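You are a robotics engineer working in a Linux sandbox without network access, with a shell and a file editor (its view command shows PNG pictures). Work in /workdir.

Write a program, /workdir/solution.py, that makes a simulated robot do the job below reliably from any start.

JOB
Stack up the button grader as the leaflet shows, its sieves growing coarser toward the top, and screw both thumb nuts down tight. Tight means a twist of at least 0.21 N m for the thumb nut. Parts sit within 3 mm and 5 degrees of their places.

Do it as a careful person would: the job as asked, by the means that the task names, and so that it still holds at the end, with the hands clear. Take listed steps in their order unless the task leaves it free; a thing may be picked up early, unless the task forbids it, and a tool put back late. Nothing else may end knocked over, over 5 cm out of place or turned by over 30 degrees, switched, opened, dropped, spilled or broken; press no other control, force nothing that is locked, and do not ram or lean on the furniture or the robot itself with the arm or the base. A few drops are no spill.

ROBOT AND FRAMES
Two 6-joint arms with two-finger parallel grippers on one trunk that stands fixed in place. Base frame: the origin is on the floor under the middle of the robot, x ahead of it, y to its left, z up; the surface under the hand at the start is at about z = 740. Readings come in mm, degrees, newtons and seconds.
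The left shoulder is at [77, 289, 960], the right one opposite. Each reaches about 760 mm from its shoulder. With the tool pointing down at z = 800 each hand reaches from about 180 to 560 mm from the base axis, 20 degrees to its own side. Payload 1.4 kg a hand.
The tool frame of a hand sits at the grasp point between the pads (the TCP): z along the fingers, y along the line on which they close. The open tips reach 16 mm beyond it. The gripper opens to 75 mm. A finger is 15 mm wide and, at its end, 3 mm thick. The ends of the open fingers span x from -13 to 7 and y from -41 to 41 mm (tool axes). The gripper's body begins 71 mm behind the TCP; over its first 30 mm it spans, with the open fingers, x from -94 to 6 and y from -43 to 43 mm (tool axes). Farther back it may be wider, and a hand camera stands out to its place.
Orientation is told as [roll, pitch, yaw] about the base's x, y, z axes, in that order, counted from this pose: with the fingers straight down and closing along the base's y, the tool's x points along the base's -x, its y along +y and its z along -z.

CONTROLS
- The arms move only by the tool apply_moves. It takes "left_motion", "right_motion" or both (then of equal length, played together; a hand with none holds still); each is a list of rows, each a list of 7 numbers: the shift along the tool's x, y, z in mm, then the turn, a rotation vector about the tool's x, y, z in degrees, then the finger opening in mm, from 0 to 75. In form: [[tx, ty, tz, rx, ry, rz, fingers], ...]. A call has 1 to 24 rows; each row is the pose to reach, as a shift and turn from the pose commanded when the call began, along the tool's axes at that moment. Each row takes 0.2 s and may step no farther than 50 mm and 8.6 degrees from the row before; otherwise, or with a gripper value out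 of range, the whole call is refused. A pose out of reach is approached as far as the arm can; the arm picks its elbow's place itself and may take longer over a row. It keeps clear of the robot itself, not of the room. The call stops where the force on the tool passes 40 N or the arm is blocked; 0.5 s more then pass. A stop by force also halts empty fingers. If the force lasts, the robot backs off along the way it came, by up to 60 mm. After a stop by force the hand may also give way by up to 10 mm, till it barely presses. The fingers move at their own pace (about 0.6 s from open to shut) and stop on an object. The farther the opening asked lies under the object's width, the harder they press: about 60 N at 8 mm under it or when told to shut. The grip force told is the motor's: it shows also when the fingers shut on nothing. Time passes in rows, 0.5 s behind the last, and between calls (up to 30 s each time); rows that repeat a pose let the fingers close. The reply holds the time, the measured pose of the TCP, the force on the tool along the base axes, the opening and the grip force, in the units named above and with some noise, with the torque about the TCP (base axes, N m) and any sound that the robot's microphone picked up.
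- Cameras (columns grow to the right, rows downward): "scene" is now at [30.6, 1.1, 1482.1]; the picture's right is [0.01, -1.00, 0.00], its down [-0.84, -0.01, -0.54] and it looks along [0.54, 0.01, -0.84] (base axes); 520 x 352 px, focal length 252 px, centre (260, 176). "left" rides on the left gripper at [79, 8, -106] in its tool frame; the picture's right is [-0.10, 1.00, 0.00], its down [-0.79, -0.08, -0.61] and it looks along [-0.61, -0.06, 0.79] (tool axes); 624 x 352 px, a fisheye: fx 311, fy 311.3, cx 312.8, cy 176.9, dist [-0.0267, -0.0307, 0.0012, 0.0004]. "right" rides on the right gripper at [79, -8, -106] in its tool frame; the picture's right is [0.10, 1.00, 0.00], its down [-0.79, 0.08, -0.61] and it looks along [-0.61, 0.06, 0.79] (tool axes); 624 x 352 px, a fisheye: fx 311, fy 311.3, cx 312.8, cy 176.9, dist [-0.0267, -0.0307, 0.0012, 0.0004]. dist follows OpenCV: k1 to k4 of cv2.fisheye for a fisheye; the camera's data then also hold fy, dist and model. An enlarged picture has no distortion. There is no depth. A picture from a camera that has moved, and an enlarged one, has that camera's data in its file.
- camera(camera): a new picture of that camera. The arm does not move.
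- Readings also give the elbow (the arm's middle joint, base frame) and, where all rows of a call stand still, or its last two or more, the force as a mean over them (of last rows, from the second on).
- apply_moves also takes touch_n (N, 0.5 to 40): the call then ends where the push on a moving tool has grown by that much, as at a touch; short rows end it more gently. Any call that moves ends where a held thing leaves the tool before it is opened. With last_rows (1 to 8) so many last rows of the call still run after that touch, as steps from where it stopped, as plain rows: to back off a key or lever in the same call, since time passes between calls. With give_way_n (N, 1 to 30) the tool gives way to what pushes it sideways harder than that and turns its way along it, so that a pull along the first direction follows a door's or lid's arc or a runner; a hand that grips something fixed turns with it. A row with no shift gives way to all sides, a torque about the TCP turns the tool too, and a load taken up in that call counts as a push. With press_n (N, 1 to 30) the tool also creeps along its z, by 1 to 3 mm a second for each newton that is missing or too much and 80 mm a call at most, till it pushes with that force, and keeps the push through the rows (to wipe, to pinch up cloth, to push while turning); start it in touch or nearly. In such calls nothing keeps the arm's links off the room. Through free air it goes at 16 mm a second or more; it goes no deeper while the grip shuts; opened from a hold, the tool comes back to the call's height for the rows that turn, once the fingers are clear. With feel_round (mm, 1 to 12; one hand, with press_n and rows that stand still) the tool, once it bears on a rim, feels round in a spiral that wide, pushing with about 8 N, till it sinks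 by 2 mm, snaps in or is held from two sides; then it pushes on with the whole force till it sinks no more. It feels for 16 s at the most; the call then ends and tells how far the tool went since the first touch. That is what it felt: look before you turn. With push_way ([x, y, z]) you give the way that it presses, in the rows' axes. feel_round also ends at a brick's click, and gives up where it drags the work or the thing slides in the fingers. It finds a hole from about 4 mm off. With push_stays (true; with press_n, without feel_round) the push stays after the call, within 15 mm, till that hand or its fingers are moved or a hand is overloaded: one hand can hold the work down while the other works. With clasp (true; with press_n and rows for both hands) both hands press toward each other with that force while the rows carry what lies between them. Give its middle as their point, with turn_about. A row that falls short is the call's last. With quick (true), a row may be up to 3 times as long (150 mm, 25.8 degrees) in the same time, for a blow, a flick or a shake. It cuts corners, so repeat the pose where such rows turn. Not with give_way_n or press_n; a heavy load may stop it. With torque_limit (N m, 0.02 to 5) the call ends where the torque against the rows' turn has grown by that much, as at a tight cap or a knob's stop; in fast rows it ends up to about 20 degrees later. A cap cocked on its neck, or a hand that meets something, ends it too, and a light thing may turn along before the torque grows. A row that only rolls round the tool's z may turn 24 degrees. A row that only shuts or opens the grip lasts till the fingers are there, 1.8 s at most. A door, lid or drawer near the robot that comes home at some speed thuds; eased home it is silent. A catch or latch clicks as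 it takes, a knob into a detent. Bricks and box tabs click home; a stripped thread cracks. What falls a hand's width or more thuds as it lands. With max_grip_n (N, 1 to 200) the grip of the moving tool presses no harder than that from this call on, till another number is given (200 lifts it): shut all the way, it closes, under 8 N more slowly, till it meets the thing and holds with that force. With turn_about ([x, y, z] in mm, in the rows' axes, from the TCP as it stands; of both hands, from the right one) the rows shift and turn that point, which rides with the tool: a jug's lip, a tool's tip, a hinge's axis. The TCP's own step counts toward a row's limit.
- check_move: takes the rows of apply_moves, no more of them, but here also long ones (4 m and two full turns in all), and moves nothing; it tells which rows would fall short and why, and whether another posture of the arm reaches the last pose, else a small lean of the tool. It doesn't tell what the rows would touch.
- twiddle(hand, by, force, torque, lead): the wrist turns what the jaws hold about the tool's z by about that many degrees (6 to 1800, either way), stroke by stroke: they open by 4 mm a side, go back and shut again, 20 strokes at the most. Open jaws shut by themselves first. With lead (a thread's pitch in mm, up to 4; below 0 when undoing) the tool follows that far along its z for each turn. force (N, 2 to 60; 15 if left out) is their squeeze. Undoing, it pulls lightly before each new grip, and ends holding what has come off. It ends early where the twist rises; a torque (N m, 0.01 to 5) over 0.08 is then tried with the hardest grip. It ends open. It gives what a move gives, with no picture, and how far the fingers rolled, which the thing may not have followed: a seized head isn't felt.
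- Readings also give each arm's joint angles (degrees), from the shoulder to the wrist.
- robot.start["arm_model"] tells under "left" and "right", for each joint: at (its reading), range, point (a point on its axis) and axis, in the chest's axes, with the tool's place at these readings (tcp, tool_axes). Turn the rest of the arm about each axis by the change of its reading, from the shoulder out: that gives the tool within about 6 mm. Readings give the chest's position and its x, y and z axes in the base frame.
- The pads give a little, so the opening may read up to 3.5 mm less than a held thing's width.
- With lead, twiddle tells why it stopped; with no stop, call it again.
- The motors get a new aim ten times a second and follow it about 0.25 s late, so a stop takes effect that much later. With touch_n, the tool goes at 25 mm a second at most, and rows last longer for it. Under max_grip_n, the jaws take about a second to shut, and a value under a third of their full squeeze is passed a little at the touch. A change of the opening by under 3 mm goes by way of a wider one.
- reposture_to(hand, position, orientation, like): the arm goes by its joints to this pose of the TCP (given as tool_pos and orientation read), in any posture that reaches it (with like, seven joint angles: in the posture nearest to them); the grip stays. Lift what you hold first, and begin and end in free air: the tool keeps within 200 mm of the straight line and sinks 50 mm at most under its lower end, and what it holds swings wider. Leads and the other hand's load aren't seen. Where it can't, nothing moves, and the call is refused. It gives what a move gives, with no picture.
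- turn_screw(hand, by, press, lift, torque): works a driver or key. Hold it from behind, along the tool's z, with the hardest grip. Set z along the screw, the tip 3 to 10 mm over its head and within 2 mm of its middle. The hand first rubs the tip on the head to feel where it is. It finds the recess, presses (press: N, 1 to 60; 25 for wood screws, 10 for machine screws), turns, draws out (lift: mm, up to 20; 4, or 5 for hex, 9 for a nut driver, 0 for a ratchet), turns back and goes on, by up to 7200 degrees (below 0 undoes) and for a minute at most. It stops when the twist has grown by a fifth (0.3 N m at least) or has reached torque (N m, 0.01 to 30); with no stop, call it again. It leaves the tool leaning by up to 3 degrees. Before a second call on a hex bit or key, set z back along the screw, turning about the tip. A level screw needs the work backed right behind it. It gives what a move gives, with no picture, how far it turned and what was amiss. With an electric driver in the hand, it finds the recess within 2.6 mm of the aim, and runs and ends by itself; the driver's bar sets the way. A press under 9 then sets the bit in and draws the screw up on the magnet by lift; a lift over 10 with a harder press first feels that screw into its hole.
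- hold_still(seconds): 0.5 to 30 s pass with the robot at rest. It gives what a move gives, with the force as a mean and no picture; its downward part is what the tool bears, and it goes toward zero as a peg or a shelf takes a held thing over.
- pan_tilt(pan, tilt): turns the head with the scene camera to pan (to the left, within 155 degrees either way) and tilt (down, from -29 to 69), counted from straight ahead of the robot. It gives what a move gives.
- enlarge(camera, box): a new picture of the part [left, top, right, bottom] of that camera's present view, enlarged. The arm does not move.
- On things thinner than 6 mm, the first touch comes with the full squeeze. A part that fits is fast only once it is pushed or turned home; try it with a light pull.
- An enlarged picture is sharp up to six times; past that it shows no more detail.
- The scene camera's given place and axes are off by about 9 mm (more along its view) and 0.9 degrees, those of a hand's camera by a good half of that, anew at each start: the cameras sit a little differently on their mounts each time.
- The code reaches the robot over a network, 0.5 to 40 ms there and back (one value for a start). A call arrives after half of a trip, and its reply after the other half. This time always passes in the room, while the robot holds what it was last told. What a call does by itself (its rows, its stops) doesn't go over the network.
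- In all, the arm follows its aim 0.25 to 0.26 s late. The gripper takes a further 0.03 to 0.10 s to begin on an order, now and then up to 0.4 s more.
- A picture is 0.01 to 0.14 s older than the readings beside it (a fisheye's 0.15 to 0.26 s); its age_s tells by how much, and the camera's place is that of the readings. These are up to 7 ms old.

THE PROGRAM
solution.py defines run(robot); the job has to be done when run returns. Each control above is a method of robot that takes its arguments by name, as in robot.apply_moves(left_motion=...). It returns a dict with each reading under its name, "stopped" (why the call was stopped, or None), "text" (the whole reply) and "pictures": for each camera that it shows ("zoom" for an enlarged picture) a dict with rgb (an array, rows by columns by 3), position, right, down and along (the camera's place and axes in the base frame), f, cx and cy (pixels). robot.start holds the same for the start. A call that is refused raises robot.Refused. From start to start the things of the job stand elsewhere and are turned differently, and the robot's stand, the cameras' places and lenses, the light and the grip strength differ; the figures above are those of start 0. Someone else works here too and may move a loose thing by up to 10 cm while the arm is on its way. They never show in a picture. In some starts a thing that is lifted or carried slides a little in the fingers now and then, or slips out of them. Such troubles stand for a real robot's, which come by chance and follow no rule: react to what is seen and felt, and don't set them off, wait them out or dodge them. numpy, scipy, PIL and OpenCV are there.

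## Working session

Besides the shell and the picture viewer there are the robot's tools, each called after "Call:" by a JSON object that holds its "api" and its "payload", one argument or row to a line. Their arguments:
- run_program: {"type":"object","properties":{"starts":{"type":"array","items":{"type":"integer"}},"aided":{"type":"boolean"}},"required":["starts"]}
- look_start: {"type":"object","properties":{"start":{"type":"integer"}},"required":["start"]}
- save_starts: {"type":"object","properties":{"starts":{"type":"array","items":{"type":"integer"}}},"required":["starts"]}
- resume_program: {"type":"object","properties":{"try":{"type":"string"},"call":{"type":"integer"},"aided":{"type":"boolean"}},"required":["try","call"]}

Start 0 reads:
t: 0.0
left_tool_pos: [315.2, 115.9, 964.9]
left_orientation: [0.3, -0.7, -0.3]
left_wrist_force: [-0.5, 0.4, -0.4]
left_moment: [0.0, 0.0, 0.0]
left_width: 74.8
left_grip_force: 0.0
left_joint angles: [31.9, 17.0, 0.0, 88.3, 74.2, 90.6, 31.7]
left_elbow: [141.4, 248.0, 1212.1]
right_tool_pos: [291.6, -167.1, 1000.4]
right_orientation: [-0.2, -0.9, 0.1]
right_wrist_force: [-0.1, 0.2, 0.9]
right_moment: [0.05, 0.02, -0.01]
right_width: 75.0
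right_grip_force: 0.0
right_joint angles: [26.1, 6.9, 0.0, 92.4, 79.9, 90.6, 25.9]
right_elbow: [105.4, -275.9, 1223.5]
chest position: [0.0, 0.0, 960.0]
chest axes: [[1.0, -0.0002, 0.0], [0.0002, 1.0, 0.0], [0.0, 0.0, 1.0]]
head pan, tilt: [0.8, 57.2]
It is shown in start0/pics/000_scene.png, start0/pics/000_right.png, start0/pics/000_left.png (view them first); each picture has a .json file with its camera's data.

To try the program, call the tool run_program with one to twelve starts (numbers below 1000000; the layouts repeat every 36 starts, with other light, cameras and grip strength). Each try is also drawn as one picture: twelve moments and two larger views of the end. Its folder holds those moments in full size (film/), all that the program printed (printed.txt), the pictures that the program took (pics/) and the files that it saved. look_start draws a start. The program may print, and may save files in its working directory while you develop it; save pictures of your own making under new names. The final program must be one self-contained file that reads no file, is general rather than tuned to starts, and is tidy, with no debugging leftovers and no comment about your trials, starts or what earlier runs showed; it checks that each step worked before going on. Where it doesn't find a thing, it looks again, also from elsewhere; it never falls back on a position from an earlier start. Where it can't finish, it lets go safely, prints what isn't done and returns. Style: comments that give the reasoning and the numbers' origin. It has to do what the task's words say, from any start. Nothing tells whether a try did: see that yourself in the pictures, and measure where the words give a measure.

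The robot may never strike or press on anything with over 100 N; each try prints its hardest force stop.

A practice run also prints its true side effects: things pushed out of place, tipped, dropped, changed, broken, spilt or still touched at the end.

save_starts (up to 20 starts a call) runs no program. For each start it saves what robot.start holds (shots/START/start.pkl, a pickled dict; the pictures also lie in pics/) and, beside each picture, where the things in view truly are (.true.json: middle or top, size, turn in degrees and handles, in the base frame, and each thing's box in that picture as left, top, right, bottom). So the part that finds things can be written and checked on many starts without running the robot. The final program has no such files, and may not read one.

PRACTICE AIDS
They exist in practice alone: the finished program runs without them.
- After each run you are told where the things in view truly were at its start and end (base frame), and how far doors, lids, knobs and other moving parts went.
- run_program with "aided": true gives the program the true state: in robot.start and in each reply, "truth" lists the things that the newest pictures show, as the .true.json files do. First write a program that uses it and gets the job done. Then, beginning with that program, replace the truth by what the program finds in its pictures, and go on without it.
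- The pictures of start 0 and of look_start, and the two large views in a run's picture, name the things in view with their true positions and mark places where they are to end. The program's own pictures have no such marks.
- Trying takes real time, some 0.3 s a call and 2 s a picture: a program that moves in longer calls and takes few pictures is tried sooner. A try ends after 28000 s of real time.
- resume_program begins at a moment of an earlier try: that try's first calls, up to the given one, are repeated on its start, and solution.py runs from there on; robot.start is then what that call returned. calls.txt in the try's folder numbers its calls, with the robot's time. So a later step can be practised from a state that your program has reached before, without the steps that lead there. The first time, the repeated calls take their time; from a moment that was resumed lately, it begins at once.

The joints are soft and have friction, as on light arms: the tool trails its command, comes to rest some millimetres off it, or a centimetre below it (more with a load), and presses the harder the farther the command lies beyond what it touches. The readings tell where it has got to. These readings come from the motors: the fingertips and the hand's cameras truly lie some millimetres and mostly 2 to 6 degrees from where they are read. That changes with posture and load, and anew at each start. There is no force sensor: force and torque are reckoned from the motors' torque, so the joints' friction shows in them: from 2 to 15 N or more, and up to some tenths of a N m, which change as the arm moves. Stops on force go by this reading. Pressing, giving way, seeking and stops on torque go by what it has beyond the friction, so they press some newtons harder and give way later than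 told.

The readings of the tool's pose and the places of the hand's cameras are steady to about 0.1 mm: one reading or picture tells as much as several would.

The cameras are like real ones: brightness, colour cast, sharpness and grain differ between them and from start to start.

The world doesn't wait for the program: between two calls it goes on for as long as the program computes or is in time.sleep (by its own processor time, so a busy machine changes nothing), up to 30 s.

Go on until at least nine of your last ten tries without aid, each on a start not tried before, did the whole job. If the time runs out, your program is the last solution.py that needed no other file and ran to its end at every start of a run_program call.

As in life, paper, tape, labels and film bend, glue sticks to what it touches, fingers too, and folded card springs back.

```bash
cd /workdir; ls -laR . | head -60; for f in start0/pics/*.json; do echo $f; cat $f; echo; done; nproc; free -g; python3 -V; pip list 2>/dev/null
```

```text
.:
total 16
drwxr-xr-x  4 agent agent 4096 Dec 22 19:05 .
drwxr-xr-x 22 root  root  4096 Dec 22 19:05 ..
drwxr-xr-x  2 agent agent 4096 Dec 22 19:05 pics
drwxr-xr-x  3 agent agent 4096 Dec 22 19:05 start0

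./pics:
total 8
drwxr-xr-x 2 agent agent 4096 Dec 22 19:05 .
drwxr-xr-x 4 agent agent 4096 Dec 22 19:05 ..

./start0:
total 12
drwxr-xr-x 3 agent agent 4096 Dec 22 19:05 .
drwxr-xr-x 4 agent agent 4096 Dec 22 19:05 ..
drwxr-xr-x 2 agent agent 4096 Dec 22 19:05 pics

./start0/pics:
total 908
drwxr-xr-x 2 agent agent   4096 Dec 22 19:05 .
drwxr-xr-x 3 agent agent   4096 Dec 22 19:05 ..
-rw-r--r-- 1 agent agent    273 Jan  1  1970 000_left.json
-rw-r--r-- 1 agent agent 309735 Jan  1  1970 000_left.png
-rw-r--r-- 1 agent agent    275 Jan  1  1970 000_right.json
-rw-r--r-- 1 agent agent 319026 Jan  1  1970 000_right.png
-rw-r--r-- 1 agent agent    192 Jan  1  1970 000_scene.json
-rw-r--r-- 1 agent agent 274844 Jan  1  1970 000_scene.png
start0/pics/000_left.json
{"position": [233.7, 123.6, 1069.4], "right": [0.101, 0.9949, 0.0048], "down": [0.7793, -0.0821, 0.6212], "along": [0.6185, -0.0589, -0.7836], "f": 311.0, "cx": 312.8, "cy": 176.9, "fy": 311.3, "dist": [-0.0267, -0.0307, 0.0012, 0.0004], "model": "fisheye", "age_s": 0.194}
start0/pics/000_right.json
{"position": [211.3, -174.5, 1105.6], "right": [-0.1007, 0.9949, -0.0064], "down": [0.7769, 0.0827, 0.6241], "along": [0.6215, 0.0578, -0.7813], "f": 311.0, "cx": 312.8, "cy": 176.9, "fy": 311.3, "dist": [-0.0267, -0.0307, 0.0012, 0.0004], "model": "fisheye", "age_s": 0.209}
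start0/pics/000_scene.json
{"position": [30.6, 1.1, 1482.1], "right": [0.0143, -0.9999, 0.0], "down": [-0.8405, -0.012, -0.5417], "along": [0.5417, 0.0077, -0.8406], "f": 252.1, "cx": 260.0, "cy": 176.0, "age_s": 0.029}
2
               total        used        free      shared  buff/cache   available
Mem:               3           0           3           0           0           3
Swap:              0           0           0
Python 3.13.15
```

View /workdir/start0/pics/000_scene.png

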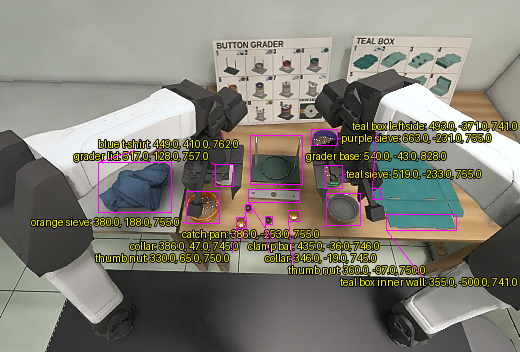

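View /workdir/start0/pics/000_right.png

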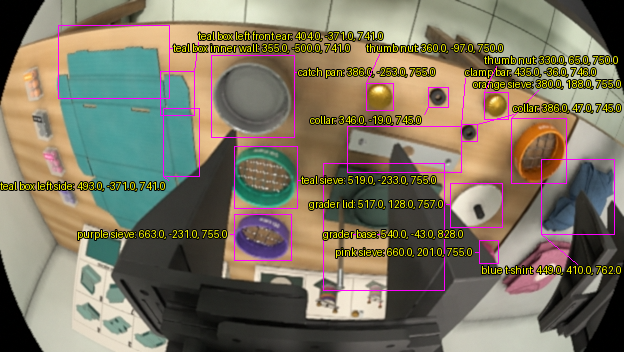

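View /workdir/start0/pics/000_left.png

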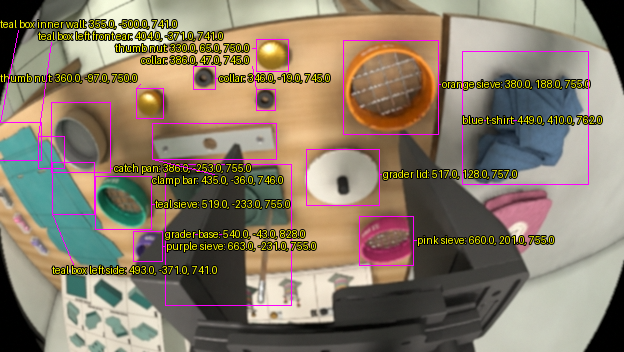

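Call:
{"api": "save_starts", "payload": {
  "starts": [0,1,2,3,4,5,6,7,8,9,10,11,12,13,14,15,16,17,18,19]
}}

```text
shots/0: start.pkl, pics/000_scene.true.json, pics/000_right.true.json, pics/000_left.true.json
shots/1: start.pkl, pics/000_scene.true.json, pics/000_right.true.json, pics/000_left.true.json
shots/2: start.pkl, pics/000_scene.true.json, pics/000_right.true.json, pics/000_left.true.json
shots/3: start.pkl, pics/000_scene.true.json, pics/000_right.true.json, pics/000_left.true.json
shots/4: start.pkl, pics/000_scene.true.json, pics/000_right.true.json, pics/000_left.true.json
shots/5: start.pkl, pics/000_scene.true.json, pics/000_right.true.json, pics/000_left.true.json
shots/6: start.pkl, pics/000_scene.true.json, pics/000_right.true.json, pics/000_left.true.json
shots/7: start.pkl, pics/000_scene.true.json, pics/000_right.true.json, pics/000_left.true.json
shots/8: start.pkl, pics/000_scene.true.json, pics/000_right.true.json, pics/000_left.true.json
shots/9: start.pkl, pics/000_scene.true.json, pics/000_right.true.json, pics/000_left.true.json
shots/10: start.pkl, pics/000_scene.true.json, pics/000_right.true.json, pics/000_left.true.json
shots/11: start.pkl, pics/000_scene.true.json, pics/000_right.true.json, pics/000_left.true.json
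shots/12: start.pkl, pics/000_scene.true.json, pics/000_right.true.json, pics/000_left.true.json
shots/13: start.pkl, pics/000_scene.true.json, pics/000_right.true.json, pics/000_left.true.json
shots/14: start.pkl, pics/000_scene.true.json, pics/000_right.true.json, pics/000_left.true.json
shots/15: start.pkl, pics/000_scene.true.json, pics/000_right.true.json, pics/000_left.true.json
shots/16: start.pkl, pics/000_scene.true.json, pics/000_right.true.json, pics/000_left.true.json
shots/17: start.pkl, pics/000_scene.true.json, pics/000_right.true.json, pics/000_left.true.json
shots/18: start.pkl, pics/000_scene.true.json, pics/000_right.true.json, pics/000_left.true.json
shots/19: start.pkl, pics/000_scene.true.json, pics/000_right.true.json, pics/000_left.true.json
```

```bash
cd /workdir; python3 -c "
import numpy, scipy, cv2, PIL
print(numpy.__version__, scipy.__version__, cv2.__version__, PIL.__version__)
"; python3 -c "import matplotlib" ; python3 -c "import sklearn"; python3 -c "import torch"; which gcc; ls shots shots/0 shots/0/pics
```

```text
2.3.5 1.16.1 4.12.0 12.3.0
shots:
0
1
10
11
12
13
14
15
16
17
18
19
2
3
4
5
6
7
8
9

shots/0:
pics
start.pkl

shots/0/pics:
000_left.json
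000_left.png
000_left.true.json
000_right.json
000_right.png
000_right.true.json
000_scene.json
000_scene.png
000_scene.true.jsonTraceback (most recent call last):
  File "<string>", line 1, in <module>
    import matplotlib
ModuleNotFoundError: No module named 'matplotlib'
Traceback (most recent call last):
  File "<string>", line 1, in <module>
    import sklearn
ModuleNotFoundError: No module named 'sklearn'
Traceback (most recent call last):
  File "<string>", line 1, in <module>
    import torch
ModuleNotFoundError: No module named 'torch'
which: no gcc in (/usr/local/sbin:/usr/local/bin:/usr/sbin:/usr/bin:/sbin:/bin)
```

```bash
cd /workdir; cat shots/0/pics/000_scene.true.json; echo; python3 -c "
import pickle
s=pickle.load(open('shots/0/start.pkl','rb'))
for k,v in s.items():
    if k!='pictures': print(k, repr(v))
for k,v in s['pictures'].items(): print(k, {a:(b if a!='rgb' else b.shape) for a,b in v.items()})
"
python3 -c "
import cv2, numpy as np
ims=[cv2.imread(f'shots/{i}/pics/000_scene.png') for i in range(20)]
for j in range(2):
  rows=[np.hstack(ims[j*9+r*3:j*9+r*3+3]) for r in range(3)]
  cv2.imwrite(f'pics/m{j}.png',np.vstack(rows))
"
```

```text
{"time_s": 0.0, "things": [{"name": "grader base", "centre": [540.0, -43.0, 828.0], "size": [170.0, 115.0, 175.0], "yaw": -92.0, "tilt": 0, "foot_top_z": [740.0, 915.0], "box": [250, 135, 302, 184]}, {"name": "catch pan", "centre": [386.0, -253.0, 755.0], "size": [100.0, 100.0, 31.0], "yaw": -108.0, "tilt": 0, "foot_top_z": [740.0, 771.0], "box": [326, 193, 360, 225]}, {"name": "pink sieve", "centre": [660.0, 201.0, 755.0], "size": [100.0, 100.0, 31.0], "yaw": -167.0, "tilt": 0, "foot_top_z": [740.0, 771.0]}, {"name": "teal sieve", "centre": [519.0, -233.0, 755.0], "size": [100.0, 100.0, 31.0], "yaw": -93.0,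 "tilt": 0, "foot_top_z": [740.0, 771.0], "box": [324, 165, 342, 188]}, {"name": "orange sieve", "centre": [380.0, 188.0, 755.0], "size": [100.0, 100.0, 31.0], "yaw": -74.0, "tilt": 0, "foot_top_z": [740.0, 771.0], "box": [186, 191, 219, 223]}, {"name": "purple sieve", "centre": [663.0, -231.0, 755.0], "size": [100.0, 100.0, 31.0], "yaw": -104.0, "tilt": 0, "foot_top_z": [740.0, 771.0], "box": [311, 129, 337, 145]}, {"name": "grader lid", "centre": [517.0, 128.0, 757.0], "size": [100.0, 100.0, 35.0], "yaw": -101.0, "tilt": 0, "foot_top_z": [740.0, 775.0], "box": [215, 164, 233, 186]}, {"name": "clamp bar", "centre": [435.0, -36.0, 746.0], "size": [166.0, 32.0, 12.0], "yaw": -92.0, "tilt": 0, "foot_top_z": [740.0, 752.0], "box": [248, 189, 299, 202]}, {"name": "collar", "centre": [346.0, -19.0, 745.0], "size": [22.0, 22.0, 10.0], "yaw": -69.0, "tilt": 0, "foot_top_z": [740.0, 750.0], "box": [265, 216, 272, 224]}, {"name": "collar", "centre": [386.0, 47.0, 745.0], "size": [22.0, 22.0, 10.0], "yaw": -117.0, "tilt": 0, "foot_top_z": [740.0, 750.0], "box": [245, 204, 251, 212]}, {"name": "thumb nut", "centre": [330.0, 65.0, 750.0], "size": [32.0, 32.0, 21.0], "yaw": -8.0, "tilt": 0, "foot_top_z": [740.0, 761.0], "box": [236, 217, 246, 228]}, {"name": "thumb nut", "centre": [360.0, -97.0, 750.0], "size": [32.0, 32.0, 21.0], "yaw": 29.0, "tilt": 0, "foot_top_z": [740.0, 761.0], "box": [288, 210, 299, 221]}, {"name": "teal box left front ear", "centre": [404.0, -371.0, 741.0], "handles": [[382.0, -380.0, 741.0]], "moves": "turns", "axis": [0.0, 1.0, 0.0], "pivot": [433.0, -370.0, 741.0], "now": -0.0, "shut_open": [90.0, 0.0]}, {"name": "teal box left side", "centre": [493.0, -371.0, 741.0], "moves": "turns", "axis": [1.0, 0.0, 0.0], "pivot": [493.0, -394.0, 741.0], "now": 0.0, "shut_open":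 [90.0, 0.0], "box": [372, 188, 381, 199]}, {"name": "blue t-shirt", "centre": [449.0, 410.0, 762.0], "corners": [[541.0, 332.0, 744.0], [503.0, 490.0, 756.0], [379.0, 505.0, 742.0], [372.0, 331.0, 752.0]], "top_z": 804.0, "own_corners": [[423.0, 426.0, 741.0], [466.0, 378.0, 776.0], [463.0, 330.0, 773.0], [413.0, 511.0, 746.0]], "lies_open": 0.25, "neck": [552.0, 348.0, 744.0], "box": [98, 162, 171, 212]}, {"name": "teal box inner wall", "centre": [355.0, -500.0, 741.0], "handles": [[341.0, -500.0, 741.0]], "moves": "turns", "axis": [0.0, 1.0, 0.0], "pivot": [377.0, -500.0, 741.0], "now": -0.0, "shut_open": [90.0, 0.0], "box": [386, 214, 456, 230]}]}
stopped None
text 't: 0.0\nleft_tool_pos: [315.2, 115.9, 964.9]\nleft_orientation: [0.3, -0.7, -0.3]\nleft_wrist_force: [-0.5, 0.4, -0.4]\nleft_moment: [0.0, 0.0, 0.0]\nleft_width: 74.8\nleft_grip_force: 0.0\nleft_joint angles: [31.9, 17.0, 0.0, 88.3, 74.2, 90.6, 31.7]\nleft_elbow: [141.4, 248.0, 1212.1]\nright_tool_pos: [291.6, -167.1, 1000.4]\nright_orientation: [-0.2, -0.9, 0.1]\nright_wrist_force: [-0.1, 0.2, 0.9]\nright_moment: [0.05, 0.02, -0.01]\nright_width: 75.0\nright_grip_force: 0.0\nright_joint angles: [26.1, 6.9, 0.0, 92.4, 79.9, 90.6, 25.9]\nright_elbow: [105.4, -275.9, 1223.5]\nchest position: [0.0, 0.0, 960.0]\nchest axes: [[1.0, -0.0002, 0.0], [0.0002, 1.0, 0.0], [0.0, 0.0, 1.0]]\nhead pan, tilt: [0.8, 57.2]'
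t 0.0
left_tool_pos [315.2, 115.9, 964.9]
left_orientation [0.3, -0.7, -0.3]
left_wrist_force [-0.5, 0.4, -0.4]
left_moment [0.0, 0.0, 0.0]
left_width 74.8
left_grip_force 0.0
left_joint angles [31.9, 17.0, 0.0, 88.3, 74.2, 90.6, 31.7]
left_elbow [141.4, 248.0, 1212.1]
right_tool_pos [291.6, -167.1, 1000.4]
right_orientation [-0.2, -0.9, 0.1]
right_wrist_force [-0.1, 0.2, 0.9]
right_moment [0.05, 0.02, -0.01]
right_width 75.0
right_grip_force 0.0
right_joint angles [26.1, 6.9, 0.0, 92.4, 79.9, 90.6, 25.9]
right_elbow [105.4, -275.9, 1223.5]
chest position [0.0, 0.0, 960.0]
chest axes [[1.0, -0.0002, 0.0], [0.0002, 1.0, 0.0], [0.0, 0.0, 1.0]]
head pan, tilt [0.8, 57.2]
arm_model {'left': {'at': [31.94, 17.02, 0.0, 88.32, 74.23, 90.58, 31.68], 'range': [[-148.0, 173.0], [-88.0, 118.0], [0.0, 0.0], [2.0, 175.0], [-88.0, 88.0], [2.0, 178.0], [-118.0, 118.0]], 'point': [[60.0, 300.0, -40.9], [77.0, 289.4, 0.0], [77.0, 289.4, 0.0], [142.5, 248.5, 252.4], [356.5, 115.1, 245.5], [390.5, 94.0, 171.8], [357.4, 115.0, 136.2]], 'axis': [[0.0, 0.0, -1.0], [0.529, 0.8486, 0.0], [0.0, 0.0, 0.0], [0.529, 0.8486, 0.0], [0.529, 0.8486, 0.0], [0.8486, -0.529, 0.0076], [-0.0119, -0.0046, 0.9999]], 'slides': [False, False, False, False, False, False, False], 'tcp': [315.0, 115.8, 4.7], 'tool_axes': [[-0.9999, 0.0046, -0.0119], [0.0045, 1.0, 0.0047], [0.0119, 0.0046, -0.9999]]}, 'right': {'at': [26.05, 6.91, 0.0, 92.44, 79.93, 90.57, 25.92], 'range': [[-148.0, 173.0], [-88.0, 118.0], [0.0, 0.0], [2.0, 175.0], [-88.0, 88.0], [2.0, 178.0], [-118.0, 118.0]], 'point': [[60.0, -300.0, -40.9], [78.0, -291.2, 0.0], [78.0, -291.2, 0.0], [106.5, -277.2, 262.1], [332.4, -166.8, 281.5], [368.8, -149.0, 208.0], [333.8, -166.5, 172.2]], 'axis': [[0.0, 0.0, 1.0], [-0.4392, 0.8984, 0.0], [0.0, 0.0, 0.0], [-0.4392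, 0.8984, 0.0], [-0.4392, 0.8984, 0.0], [-0.8983, -0.4392, -0.0125], [0.0156, -0.0035, -0.9999]], 'slides': [False, False, False, False, False, False, False], 'tcp': [291.9, -167.1, 40.5], 'tool_axes': [[-0.9999, -0.0022, -0.0156], [-0.0022, 1.0, -0.0035], [0.0156, -0.0035, -0.9999]]}}
scene {'position': array([3.0600e+01, 1.1000e+00, 1.4821e+03]), 'right': array([ 0.0143, -0.9999,  0.    ]), 'down': array([-0.8405, -0.012 , -0.5417]), 'along': array([ 0.5417,  0.0077, -0.8406]), 'f': 252.1, 'cx': 260.0, 'cy': 176.0, 'age_s': 0.029, 'rgb': (352, 520, 3)}
right {'position': array([ 211.3, -174.5, 1105.6]), 'right': array([-0.1007,  0.9949, -0.0064]), 'down': array([0.7769, 0.0827, 0.6241]), 'along': array([ 0.6215,  0.0578, -0.7813]), 'f': 311.0, 'cx': 312.8, 'cy': 176.9, 'fy': 311.3, 'dist': array([-0.0267, -0.0307,  0.0012,  0.0004]), 'model': 'fisheye', 'age_s': 0.209, 'rgb': (352, 624, 3)}
left {'position': array([ 233.7,  123.6, 1069.4]), 'right': array([0.101 , 0.9949, 0.0048]), 'down': array([ 0.7793, -0.0821,  0.6212]), 'along': array([ 0.6185, -0.0589, -0.7836]), 'f': 311.0, 'cx': 312.8, 'cy': 176.9, 'fy': 311.3, 'dist': array([-0.0267, -0.0307,  0.0012,  0.0004]), 'model': 'fisheye', 'age_s': 0.194, 'rgb': (352, 624, 3)}
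```

View /workdir/pics/m0.png

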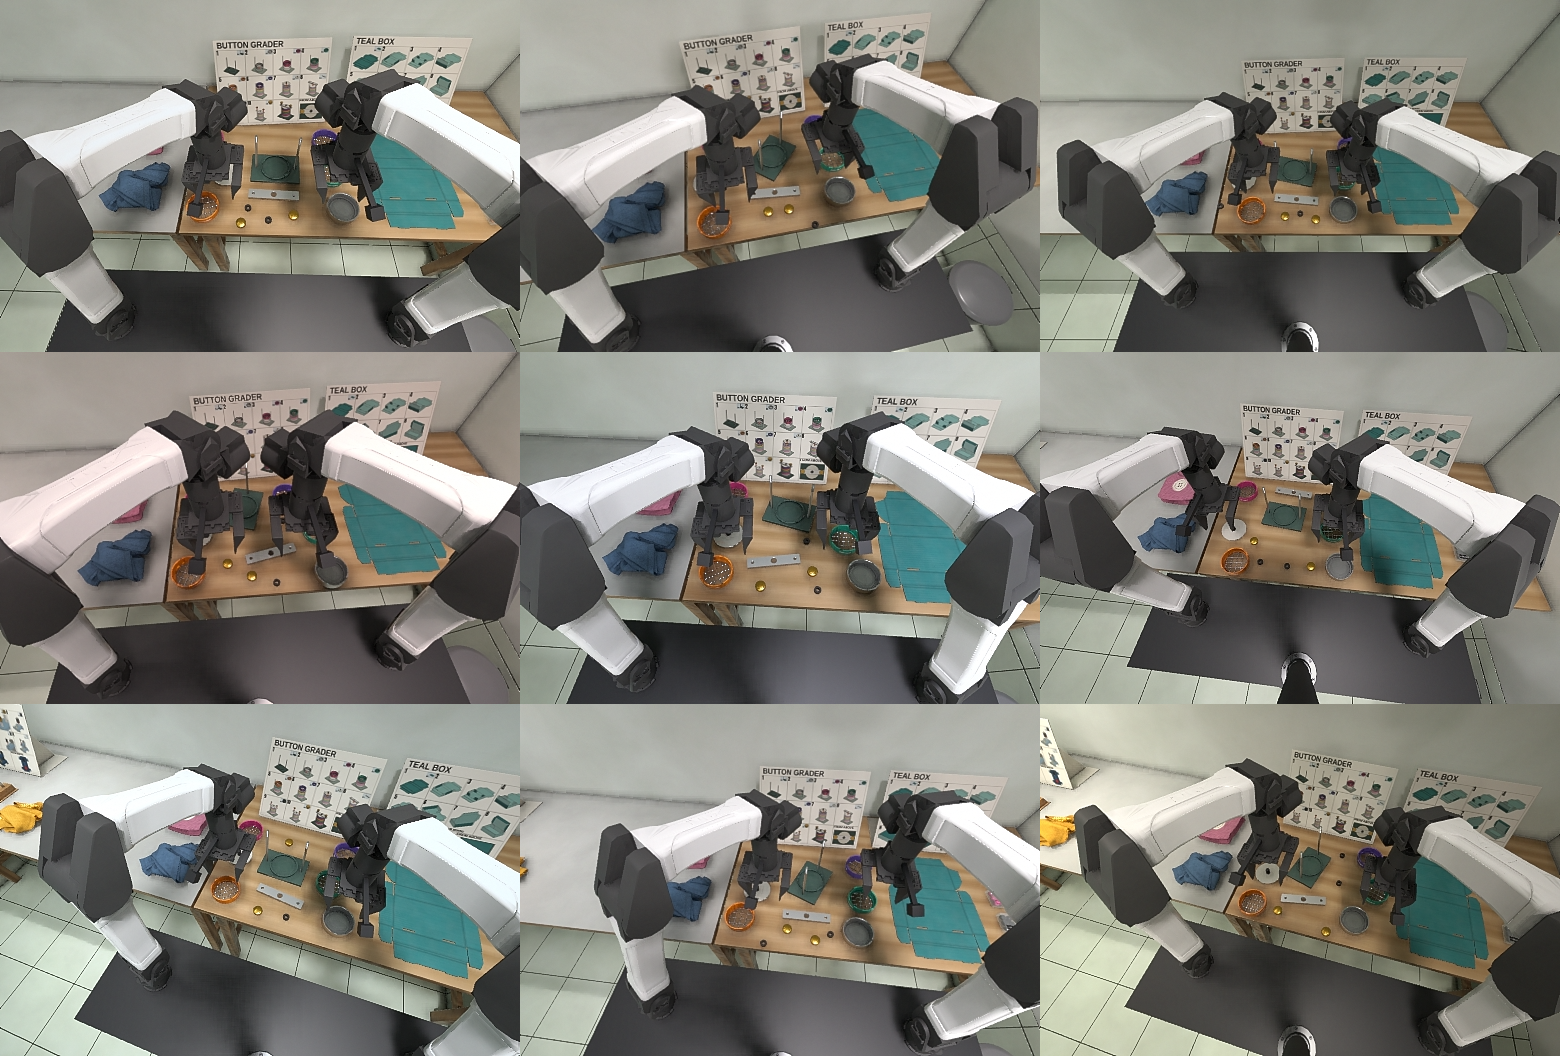

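```bash
cd /workdir; cat > solution.py <<'EOF'
import numpy as np
def run(robot):
    print([m for m in dir(robot) if not m.startswith('_')])
    r = robot.enlarge(camera="scene", box=[205,30,340,130])
    print(r.keys()); print(r['text']); print({k:v for k,v in r['pictures']['zoom'].items() if k!='rgb'}, r['pictures']['zoom']['rgb'].shape)
    rows=[[0,20*(i+1),0,0,0,0,75] for i in range(10)]
    rowsr=[[0,-20*(i+1),0,0,0,0,75] for i in range(10)]
    r = robot.apply_moves(left_motion=rows, right_motion=rowsr)
    print(r['text']); print(r.keys(), r['pictures'].keys())
    r = robot.enlarge(camera="scene", box=[205,30,340,130])
    for box in ([210,45,275,85],[270,45,335,85],[210,68,275,108],[270,68,335,108],[215,92,280,132],[270,92,335,132],[235,125,320,190],[230,180,315,240],[170,170,255,230],[300,170,385,230],[300,115,385,175],[170,115,255,175]):
        r = robot.enlarge(camera="scene", box=box)
    r = robot.camera(camera="scene")
    print(r['text'])
EOF
```

```text
(no output)
```

Call:
{"api": "run_program", "payload": {
  "starts": [0],
  "aided": true
}}

```text
start 0: the program ran to its end; ended at 3 s after 16 calls; force stops 0; side effects: none; picture: runs/002_start0/film.png
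truly, at the start (base frame, mm): grader base middle [540.0, -43.0, 828.0], turned -92.0 degrees; catch pan middle [386.0, -253.0, 755.0], turned -108.0 degrees; pink sieve middle [660.0, 201.0, 755.0], turned -167.0 degrees; teal sieve middle [519.0, -233.0, 755.0], turned -93.0 degrees; orange sieve middle [380.0, 188.0, 755.0], turned -74.0 degrees; purple sieve middle [663.0, -231.0, 755.0], turned -104.0 degrees; grader lid middle [517.0, 128.0, 757.0], turned -101.0 degrees; clamp bar middle [435.0, -36.0, 746.0], turned -92.0 degrees; collar middle [346.0, -19.0, 745.0], turned -69.0 degrees; collar middle [386.0, 47.0, 745.0], turned -117.0 degrees; thumb nut middle [330.0, 65.0, 750.0], turned -8.0 degrees; thumb nut middle [360.0, -97.0, 750.0], turned 29.0 degrees; teal box left front ear middle [404.0, -371.0, 741.0], turned to -0.0 degrees (shut 90.0, open 0.0); teal box left side middle [493.0, -371.0, 741.0], turned to 0.0 degrees (shut 90.0, open 0.0); blue t-shirt middle [449.0, 410.0, 762.0], its own corners (two of the hem, then the upper outer ends) [[423.0, 426.0, 741.0], [466.0, 378.0, 776.0], [463.0, 330.0, 773.0], [413.0, 511.0, 746.0]], the middle of its top edge [552.0, 348.0, 744.0], 25% lying open; teal box inner wall middle [355.0, -500.0, 741.0], turned to -0.0 degrees (shut 90.0, open 0.0)
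truly, at the end (base frame, mm): grader base middle [540.0, -43.0, 828.0], turned -92.0 degrees; catch pan middle [386.0, -253.0, 755.0], turned -108.0 degrees; pink sieve middle [660.0, 201.0, 755.0], turned -167.0 degrees; teal sieve middle [519.0, -233.0, 755.0], turned -93.0 degrees; orange sieve middle [380.0, 188.0, 755.0], turned -74.0 degrees; purple sieve middle [663.0, -231.0, 755.0], turned -104.0 degrees; grader lid middle [517.0, 128.0, 757.0], turned -101.0 degrees; clamp bar middle [435.0, -36.0, 746.0], turned -92.0 degrees; collar middle [346.0, -19.0, 745.0], turned -69.0 degrees; collar middle [386.0, 47.0, 745.0], turned -117.0 degrees; thumb nut middle [330.0, 65.0, 750.0], turned -8.0 degrees; thumb nut middle [360.0, -97.0, 750.0], turned 29.0 degrees; blue t-shirt middle [449.0, 410.0, 762.0], its own corners (two of the hem, then the upper outer ends) [[423.0, 426.0, 741.0], [466.0, 378.0, 776.0], [463.0, 330.0, 773.0], [413.0, 511.0, 746.0]], the middle of its top edge [552.0, 348.0, 744.0], 25% lying open; teal box left front ear middle [404.0, -371.0, 741.0], turned to -0.0 degrees (shut 90.0, open 0.0); teal box inner wall middle [355.0, -500.0, 741.0], turned to -0.0 degrees (shut 90.0, open 0.0); teal box wall top middle [381.0, -500.0, 741.0], turned to -0.0 degrees (shut 90.0, open 0.0)
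truly, parts that move: teal box left front ear turns from 90 (shut) to 0 (open) degrees: -0 at the start, -0 to -0 on the way, -0 at the end; teal box left side turns from 90 (shut) to 0 (open) degrees: 0 at the start, 0 to 0 on the way, 0 at the end; teal box inner wall turns from 90 (shut) to 0 (open) degrees: -0 at the start, -0 to -0 on the way, -0 at the end; teal box wall top turns from 90 (shut) to 0 (open) degrees: -0 at the start, -0 to -0 on the way, -0 at the end
['Refused', 'start']
dict_keys(['stopped', 'text', '3.52 times; it has an f, cx and cy of its own', 'truth', 'pictures'])
3.52 times; it has an f, cx and cy of its own
{'position': array([3.0600e+01, 1.1000e+00, 1.4821e+03]), 'right': array([ 0.0144, -0.9999,  0.    ]), 'down': array([-0.8405, -0.0121, -0.5417]), 'along': array([ 0.5417,  0.0078, -0.8406]), 'f': 887.4, 'cx': 216.0, 'cy': 513.9, 'age_s': 0.036} (352, 520, 3)
t: 2.6
left_tool_pos: [315.4, 316.9, 964.5]
left_orientation: [0.9, 0.1, -0.2]
left_wrist_force: [0.9, -1.0, 0.0]
left_moment: [0.07, 0.03, 0.06]
left_width: 74.8
left_grip_force: 0.0
left_joint angles: [-2.7, 6.2, 0.0, 101.6, 72.3, 90.9, -2.9]
left_elbow: [106.8, 302.9, 1219.3]
right_tool_pos: [289.4, -366.9, 1002.0]
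right_orientation: [-0.9, -0.4, -0.1]
right_wrist_force: [-1.2, 1.4, -0.8]
right_moment: [-0.07, 0.1, -0.08]
right_width: 75.0
right_grip_force: 0.2
right_joint angles: [-13.3, 1.6, 0.0, 97.9, 79.9, 90.8, -13.3]
right_elbow: [85.4, -307.7, 1222.3]
left joints allow a turn about the tool's z of: [120.0, -130.0]
right joints allow a turn about the tool's z of: [140.0, -110.0]
chest position: [0.0, 0.0, 960.0]
chest axes: [[1.0, 0.0, 0.0], [0.0, 1.0, 0.0], [0.0, 0.0, 1.0]]
head pan, tilt: [0.8, 57.2]
dict_keys(['stopped', 'text', 't', 'left_tool_pos', 'left_orientation', 'left_wrist_force', 'left_moment', 'left_width', 'left_grip_force', 'left_joint angles', 'left_elbow', 'right_tool_pos', 'right_orientation', 'right_wrist_force', 'right_moment', 'right_width', 'right_grip_force', 'right_joint angles', 'right_elbow', "left joints allow a turn about the tool's z of", "right joints allow a turn about the tool's z of", 'chest position', 'chest axes', 'head pan, tilt', 'truth', 'pictures']) dict_keys([])
taken
```

```bash
cd /workdir; ls runs/002_start0 runs/002_start0/pics; cat runs/002_start0/calls.txt; python3 -c "
import cv2, numpy as np,glob
fs=sorted(glob.glob('runs/002_start0/pics/*zoom*.png'))
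ims=[cv2.imread(f) for f in fs]
print([i.shape for i in ims])
cv2.imwrite('pics/leaf.png',np.vstack([np.hstack(ims[2+2*r:4+2*r]) for r in range(3)]))
cv2.imwrite('pics/parts.png',np.vstack([np.hstack(ims[8+2*r:10+2*r]) for r in range(3)]))
cv2.imwrite('pics/leaf0.png',cv2.resize(ims[1],None,fx=2.5,fy=2.5,interpolation=cv2.INTER_CUBIC))
"
```

```text
runs/002_start0:
calls.txt
film
film.png
pics
printed.txt
solution.py

runs/002_start0/pics:
000_left.json
000_left.png
000_right.json
000_right.png
000_scene.json
000_scene.png
001_zoom.json
001_zoom.png
003_zoom.json
003_zoom.png
004_zoom.json
004_zoom.png
005_zoom.json
005_zoom.png
006_zoom.json
006_zoom.png
007_zoom.json
007_zoom.png
008_zoom.json
008_zoom.png
009_zoom.json
009_zoom.png
010_zoom.json
010_zoom.png
011_zoom.json
011_zoom.png
012_zoom.json
012_zoom.png
013_zoom.json
013_zoom.png
014_zoom.json
014_zoom.png
015_zoom.json
015_zoom.png
016_scene.json
016_scene.png
1 0.0 s enlarge
2 2.6 s apply_moves
3 2.6 s enlarge
4 2.7 s enlarge
5 2.7 s enlarge
6 2.7 s enlarge
7 2.8 s enlarge
8 2.8 s enlarge
9 2.9 s enlarge
10 2.9 s enlarge
11 2.9 s enlarge
12 3.0 s enlarge
13 3.0 s enlarge
14 3.0 s enlarge
15 3.1 s enlarge
16 3.1 s camera
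[(352, 520, 3), (352, 520, 3), (352, 520, 3), (352, 520, 3), (352, 520, 3), (352, 520, 3), (352, 520, 3), (352, 520, 3), (352, 520, 3), (352, 520, 3), (352, 520, 3), (352, 520, 3), (352, 520, 3), (352, 520, 3)]
```

View /workdir/pics/leaf.png

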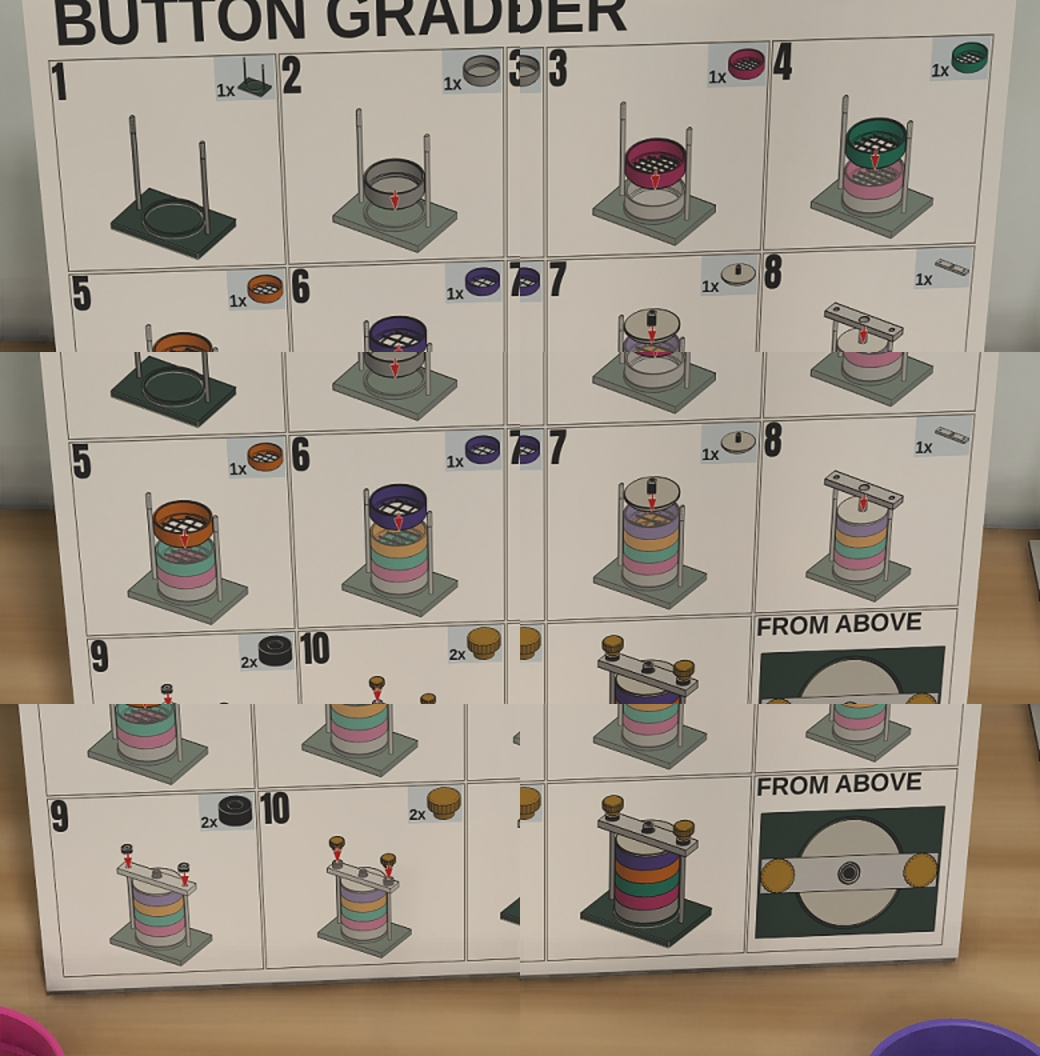

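View /workdir/pics/parts.png

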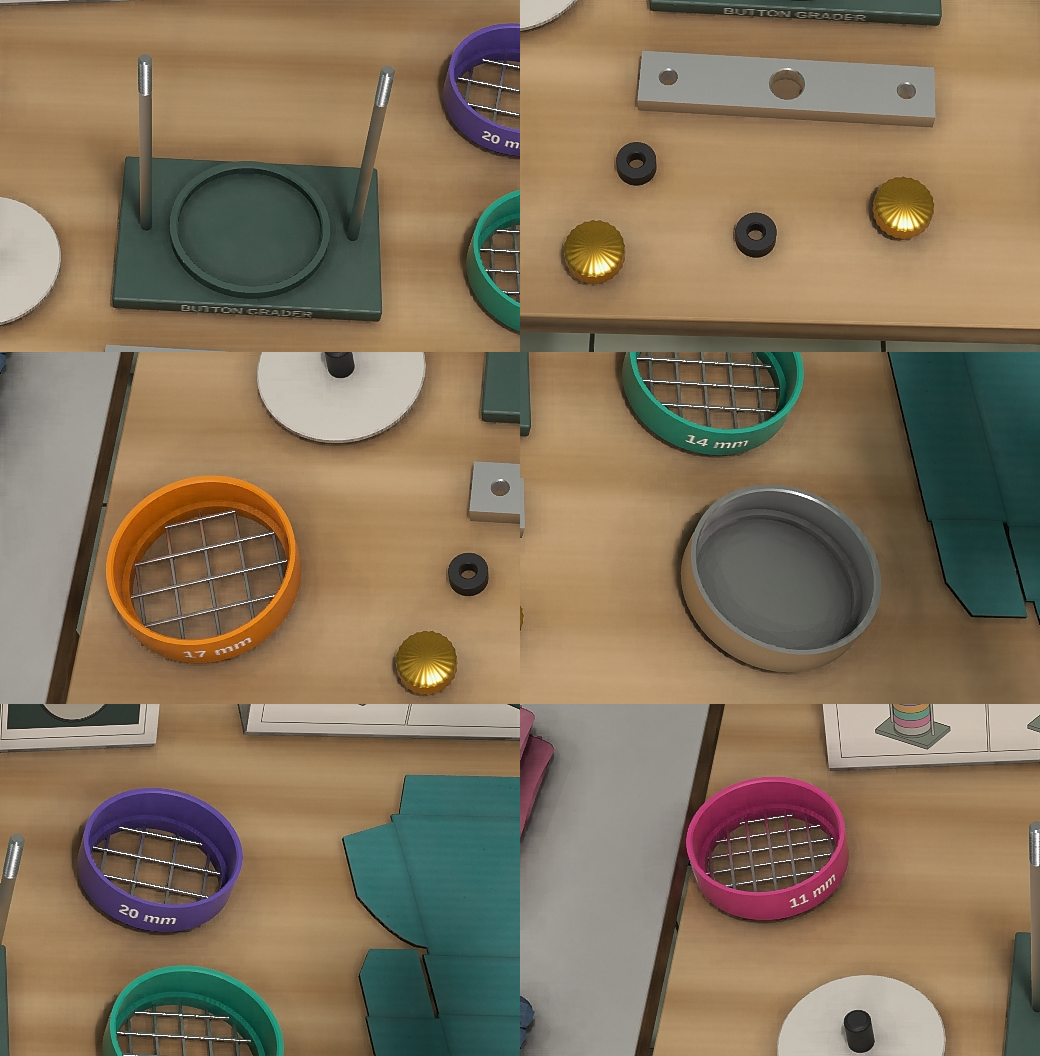

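```bash
cd /workdir; cat > dist.py <<'EOF'
import json,glob,pickle
import numpy as np
for s in range(20):
    th={}
    for c in ('scene','left','right'):
        for t in json.load(open(f'shots/{s}/pics/000_{c}.true.json'))['things']:
            th[(t['name'],tuple(t['centre']))]=t
    st=pickle.load(open(f'shots/{s}/start.pkl','rb'))
    out=[]
    for nm in ('grader base','catch pan','pink sieve','teal sieve','orange sieve','purple sieve','grader lid','clamp bar','collar','thumb nut'):
        for (n,c),t in th.items():
            if n==nm: out.append(f"{n.split()[-1] if 'sieve' not in n else n.split()[0]}({c[0]:.0f},{c[1]:.0f}"+(f",{t['yaw']:.0f}" if n in('grader base','clamp bar') else '')+")")
    b=[t for (n,c),t in th.items() if n=='grader base'][0]
    print(s,b['foot_top_z'],' '.join(out))
    print('    ',st['left_tool_pos'],st['right_tool_pos'],st['head pan, tilt'],st['pictures']['scene']['f'],st['pictures']['scene']['position'],st['pictures']['left']['f'],st['chest position'], set(n for n,c in th if 'sieve' not in n and 'teal box' not in n and n not in ('grader base','catch pan','grader lid','clamp bar','collar','thumb nut')))
EOF
python3 dist.py
```

```text
0 [740.0, 915.0] base(540,-43,-92) pan(386,-253) pink(660,201) teal(519,-233) orange(380,188) purple(663,-231) lid(517,128) bar(435,-36,-92) collar(346,-19) collar(386,47) nut(330,65) nut(360,-97)
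     [315.2, 115.9, 964.9] [291.6, -167.1, 1000.4] [0.8, 57.2] 252.1 [3.0600e+01 1.1000e+00 1.4821e+03] 311.0 [0.0, 0.0, 960.0] {'blue t-shirt'}
1 [740.0, 915.0] base(532,-98,140) pan(346,-291) pink(635,102) teal(477,-308) orange(316,118) purple(633,-293) lid(469,133) bar(386,-82,-96) collar(470,28) collar(253,-186) nut(320,-50) nut(316,-116)
     [273.8, 32.5, 965.2] [320.8, -222.8, 964.8] [-10.4, 58.7] 248.0 [  27.5  -13.6 1480.2] 311.0 [0.1, 0.2, 959.8] {'blue t-shirt'}
2 [740.0, 915.0] base(510,24,-104) pan(333,-157) pink(621,213) teal(471,-174) orange(329,177) purple(625,-214) lid(467,229) bar(379,14,-95) collar(353,300) collar(323,-1) nut(309,55) nut(298,-57)
     [310.4, 120.4, 965.0] [301.6, -142.0, 964.6] [-1.0, 58.6] 213.0 [ 2.8900e+01 -1.2000e+00  1.4803e+03] 311.0 [0.1, 0.0, 960.0] set()
3 [740.0, 915.0] base(571,11,-16) pan(300,-247) pink(614,172) teal(451,-236) orange(329,190) purple(606,-148) lid(470,173) bar(380,-69,-78) collar(281,-78) collar(507,-126) nut(305,-3) nut(351,70)
     [266.0, 68.8, 1018.5] [252.2, -102.0, 1012.0] [-4.3, 57.8] 249.6 [  29.6   -5.7 1481.3] 311.0 [0.0, 0.1, 960.0] {'blue t-shirt'}
4 [740.0, 915.0] base(575,3,76) pan(349,-226) pink(641,210) teal(472,-181) orange(335,216) purple(626,-202) lid(475,205) bar(386,46,-81) collar(300,-90) collar(466,-57) nut(355,-75) nut(299,79)
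     [302.9, 140.2, 965.0] [318.7, -102.8, 985.7] [2.8, 56.7] 252.4 [  31.2    3.8 1482.8] 311.0 [0.1, -0.1, 959.9] {'blue t-shirt'}
5 [740.0, 915.0] base(477,118,-97) pan(273,-113) pink(584,307) teal(424,-86) orange(254,270) purple(581,-136) lid(390,314) bar(606,94,-96) collar(266,181) collar(260,78) nut(345,220) nut(265,-11)
     [286.8, 273.4, 962.9] [267.7, -60.5, 988.6] [5.5, 61.4] 200.2 [  24.7    6.9 1476.6] 311.0 [-0.2, -0.1, 960.1] {'blue t-shirt'}
6 [740.0, 915.0] base(551,104,-94) pan(389,-118) pink(678,277) teal(525,-72) orange(389,269) purple(673,-113) lid(555,281) bar(427,85,-99) collar(503,-173) collar(359,44) nut(349,138) nut(670,113)
     [328.3, 224.1, 963.3] [320.8, -96.4, 963.9] [17.6, 58.0] 240.0 [  26.2   22.9 1481.1] 311.0 [-0.1, 0.1, 959.9] {'blue t-shirt'}
7 [740.0, 915.0] base(529,-51,-24) pan(335,-213) pink(607,155) teal(464,-238) orange(348,186) purple(615,-238) lid(468,147) bar(381,-43,-90) collar(269,92) collar(325,-127) nut(324,20) nut(296,-75)
     [325.3, 84.7, 964.9] [336.1, -210.3, 989.9] [6.7, 55.5] 229.0 [  32.3    9.3 1484.4] 311.0 [0.0, 0.0, 960.1] set()
8 [740.0, 915.0] base(526,106,-17) pan(337,-100) pink(615,283) teal(473,-160) orange(308,266) purple(623,-126) lid(450,258) bar(374,92,-79) collar(481,-24) collar(619,-14) nut(274,-14) nut(305,169)
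     [286.2, 170.1, 1005.7] [309.4, -122.5, 964.8] [14.6, 58.6] 216.8 [  26.5   18.9 1480.2] 311.0 [0.0, 0.1, 960.0] set()
9 [740.0, 915.0] base(637,93,-179) pan(322,-164) pink(666,254) teal(510,-149) orange(373,276) purple(683,-162) lid(520,239) bar(468,81,-109) collar(461,-66) collar(370,-31) nut(346,152) nut(315,41)
     [281.1, 185.1, 1016.9] [324.5, -86.5, 965.1] [2.7, 59.0] 232.4 [  28.3    3.5 1479.8] 311.0 [0.1, 0.1, 960.0] set()
10 [740.0, 915.0] base(529,77,94) pan(251,-114) pink(588,259) teal(406,-140) orange(289,253) purple(578,-99) lid(420,260) bar(380,73,-45) collar(500,341) collar(240,79) nut(240,150) nut(255,-11)
     [321.3, 231.6, 965.0] [267.2, -65.7, 964.9] [7.8, 61.3] 213.8 [  24.6    9.7 1476.8] 311.0 [-0.1, 0.0, 960.0] {'blue t-shirt'}
11 [740.0, 915.0] base(561,-66,-75) pan(304,-221) pink(605,113) teal(465,-296) orange(317,136) purple(608,-248) lid(468,112) bar(398,-107,93) collar(454,-33) collar(298,-332) nut(339,41) nut(276,-42)
     [263.7, 69.4, 1002.1] [296.1, -260.1, 1025.9] [-29.1, 54.2] 199.1 [  24.2  -39.1 1486.3] 311.0 [0.0, 0.1, 960.1] set()
12 [740.0, 915.0] base(515,-25,-90) pan(338,-202) pink(604,172) teal(472,-249) orange(319,173) purple(606,-209) lid(480,169) bar(398,-28,103) collar(623,-97) collar(324,-92) nut(294,34) nut(341,-304)
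     [317.7, 110.8, 963.7] [302.3, -147.1, 963.4] [-1.0, 61.3] 198.4 [ 2.5300e+01 -1.2000e+00  1.4769e+03] 311.0 [-0.0, -0.0, 960.0] {'blue t-shirt'}
13 [740.0, 915.0] base(636,7,57) pan(367,-206) pink(688,219) teal(520,-160) orange(371,179) purple(655,-192) lid(512,204) bar(463,44,-90) collar(346,51) collar(322,-73) nut(398,88) nut(383,-67)
     [319.6, 101.0, 965.6] [260.7, -463.3, 1009.3] [-6.1, 59.1] 269.8 [  27.8   -7.9 1479.7] 311.0 [0.0, 0.2, 959.9] set()
14 [740.0, 915.0] base(559,108,-5) pan(340,-60) pink(564,276) teal(469,-60) orange(325,403) purple(605,-57) lid(437,273) bar(401,100,98) collar(327,125) collar(322,-160) nut(323,241) nut(320,78)
     [283.6, 180.4, 1024.6] [268.8, -56.1, 964.6] [21.9, 58.1] 227.6 [  24.1   28.1 1481. ] 311.0 [0.1, -0.1, 959.8] set()
15 [740.0, 915.0] base(589,57,54) pan(372,-141) pink(659,256) teal(528,-116) orange(381,262) purple(662,-172) lid(528,254) bar(445,75,-90) collar(332,20) collar(392,113) nut(344,171) nut(385,-6)
     [300.0, 146.7, 964.8] [262.1, -74.0, 998.1] [-1.6, 60.2] 212.7 [  26.8   -2.  1478.3] 311.0 [-0.0, 0.0, 960.0] {'blue t-shirt'}
16 [740.0, 915.0] base(532,110,-177) pan(326,-106) pink(615,270) teal(486,-91) orange(340,231) purple(608,-104) lid(457,270) bar(392,75,-87) collar(651,53) collar(321,-204) nut(299,-7) nut(409,-201)
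     [343.5, 193.0, 964.8] [253.5, -99.9, 1009.8] [-3.6, 59.5] 217.2 [  27.6   -4.7 1479.2] 311.0 [0.0, -0.1, 960.0] {'blue t-shirt'}
17 [740.0, 915.0] base(522,18,8) pan(334,-224) pink(660,159) teal(494,-236) orange(338,163) purple(645,-201) lid(468,163) bar(396,-54,-92) collar(571,-114) collar(469,-130) nut(384,68) nut(346,14)
     [306.4, 138.6, 964.2] [287.1, -175.7, 993.9] [-7.2, 57.8] 248.3 [  29.3   -9.6 1481.4] 311.0 [0.1, 0.1, 960.1] {'blue t-shirt'}
18 [740.0, 915.0] base(530,-22,-94) pan(337,-225) pink(611,165) teal(470,-210) orange(329,201) purple(613,-238) lid(470,160) bar(426,-37,-83) collar(315,113) collar(343,-29) nut(274,-65) nut(381,106)
     [301.3, 141.5, 1002.8] [301.6, -148.8, 1007.7] [5.5, 59.6] 244.0 [  27.8    7.2 1478.1] 311.0 [0.2, -0.0, 960.0] {'blue t-shirt'}
19 [740.0, 915.0] base(554,73,-82) pan(392,-150) pink(659,281) teal(520,-128) orange(338,282) purple(657,-169) lid(486,256) bar(448,77,-86) collar(358,97) collar(371,-37) nut(662,102) nut(702,-17)
     [288.1, 167.6, 991.2] [317.3, -100.9, 964.1] [10.0, 56.6] 242.5 [  30.3   13.4 1483. ] 311.0 [0.0, 0.0, 960.1] set()
```

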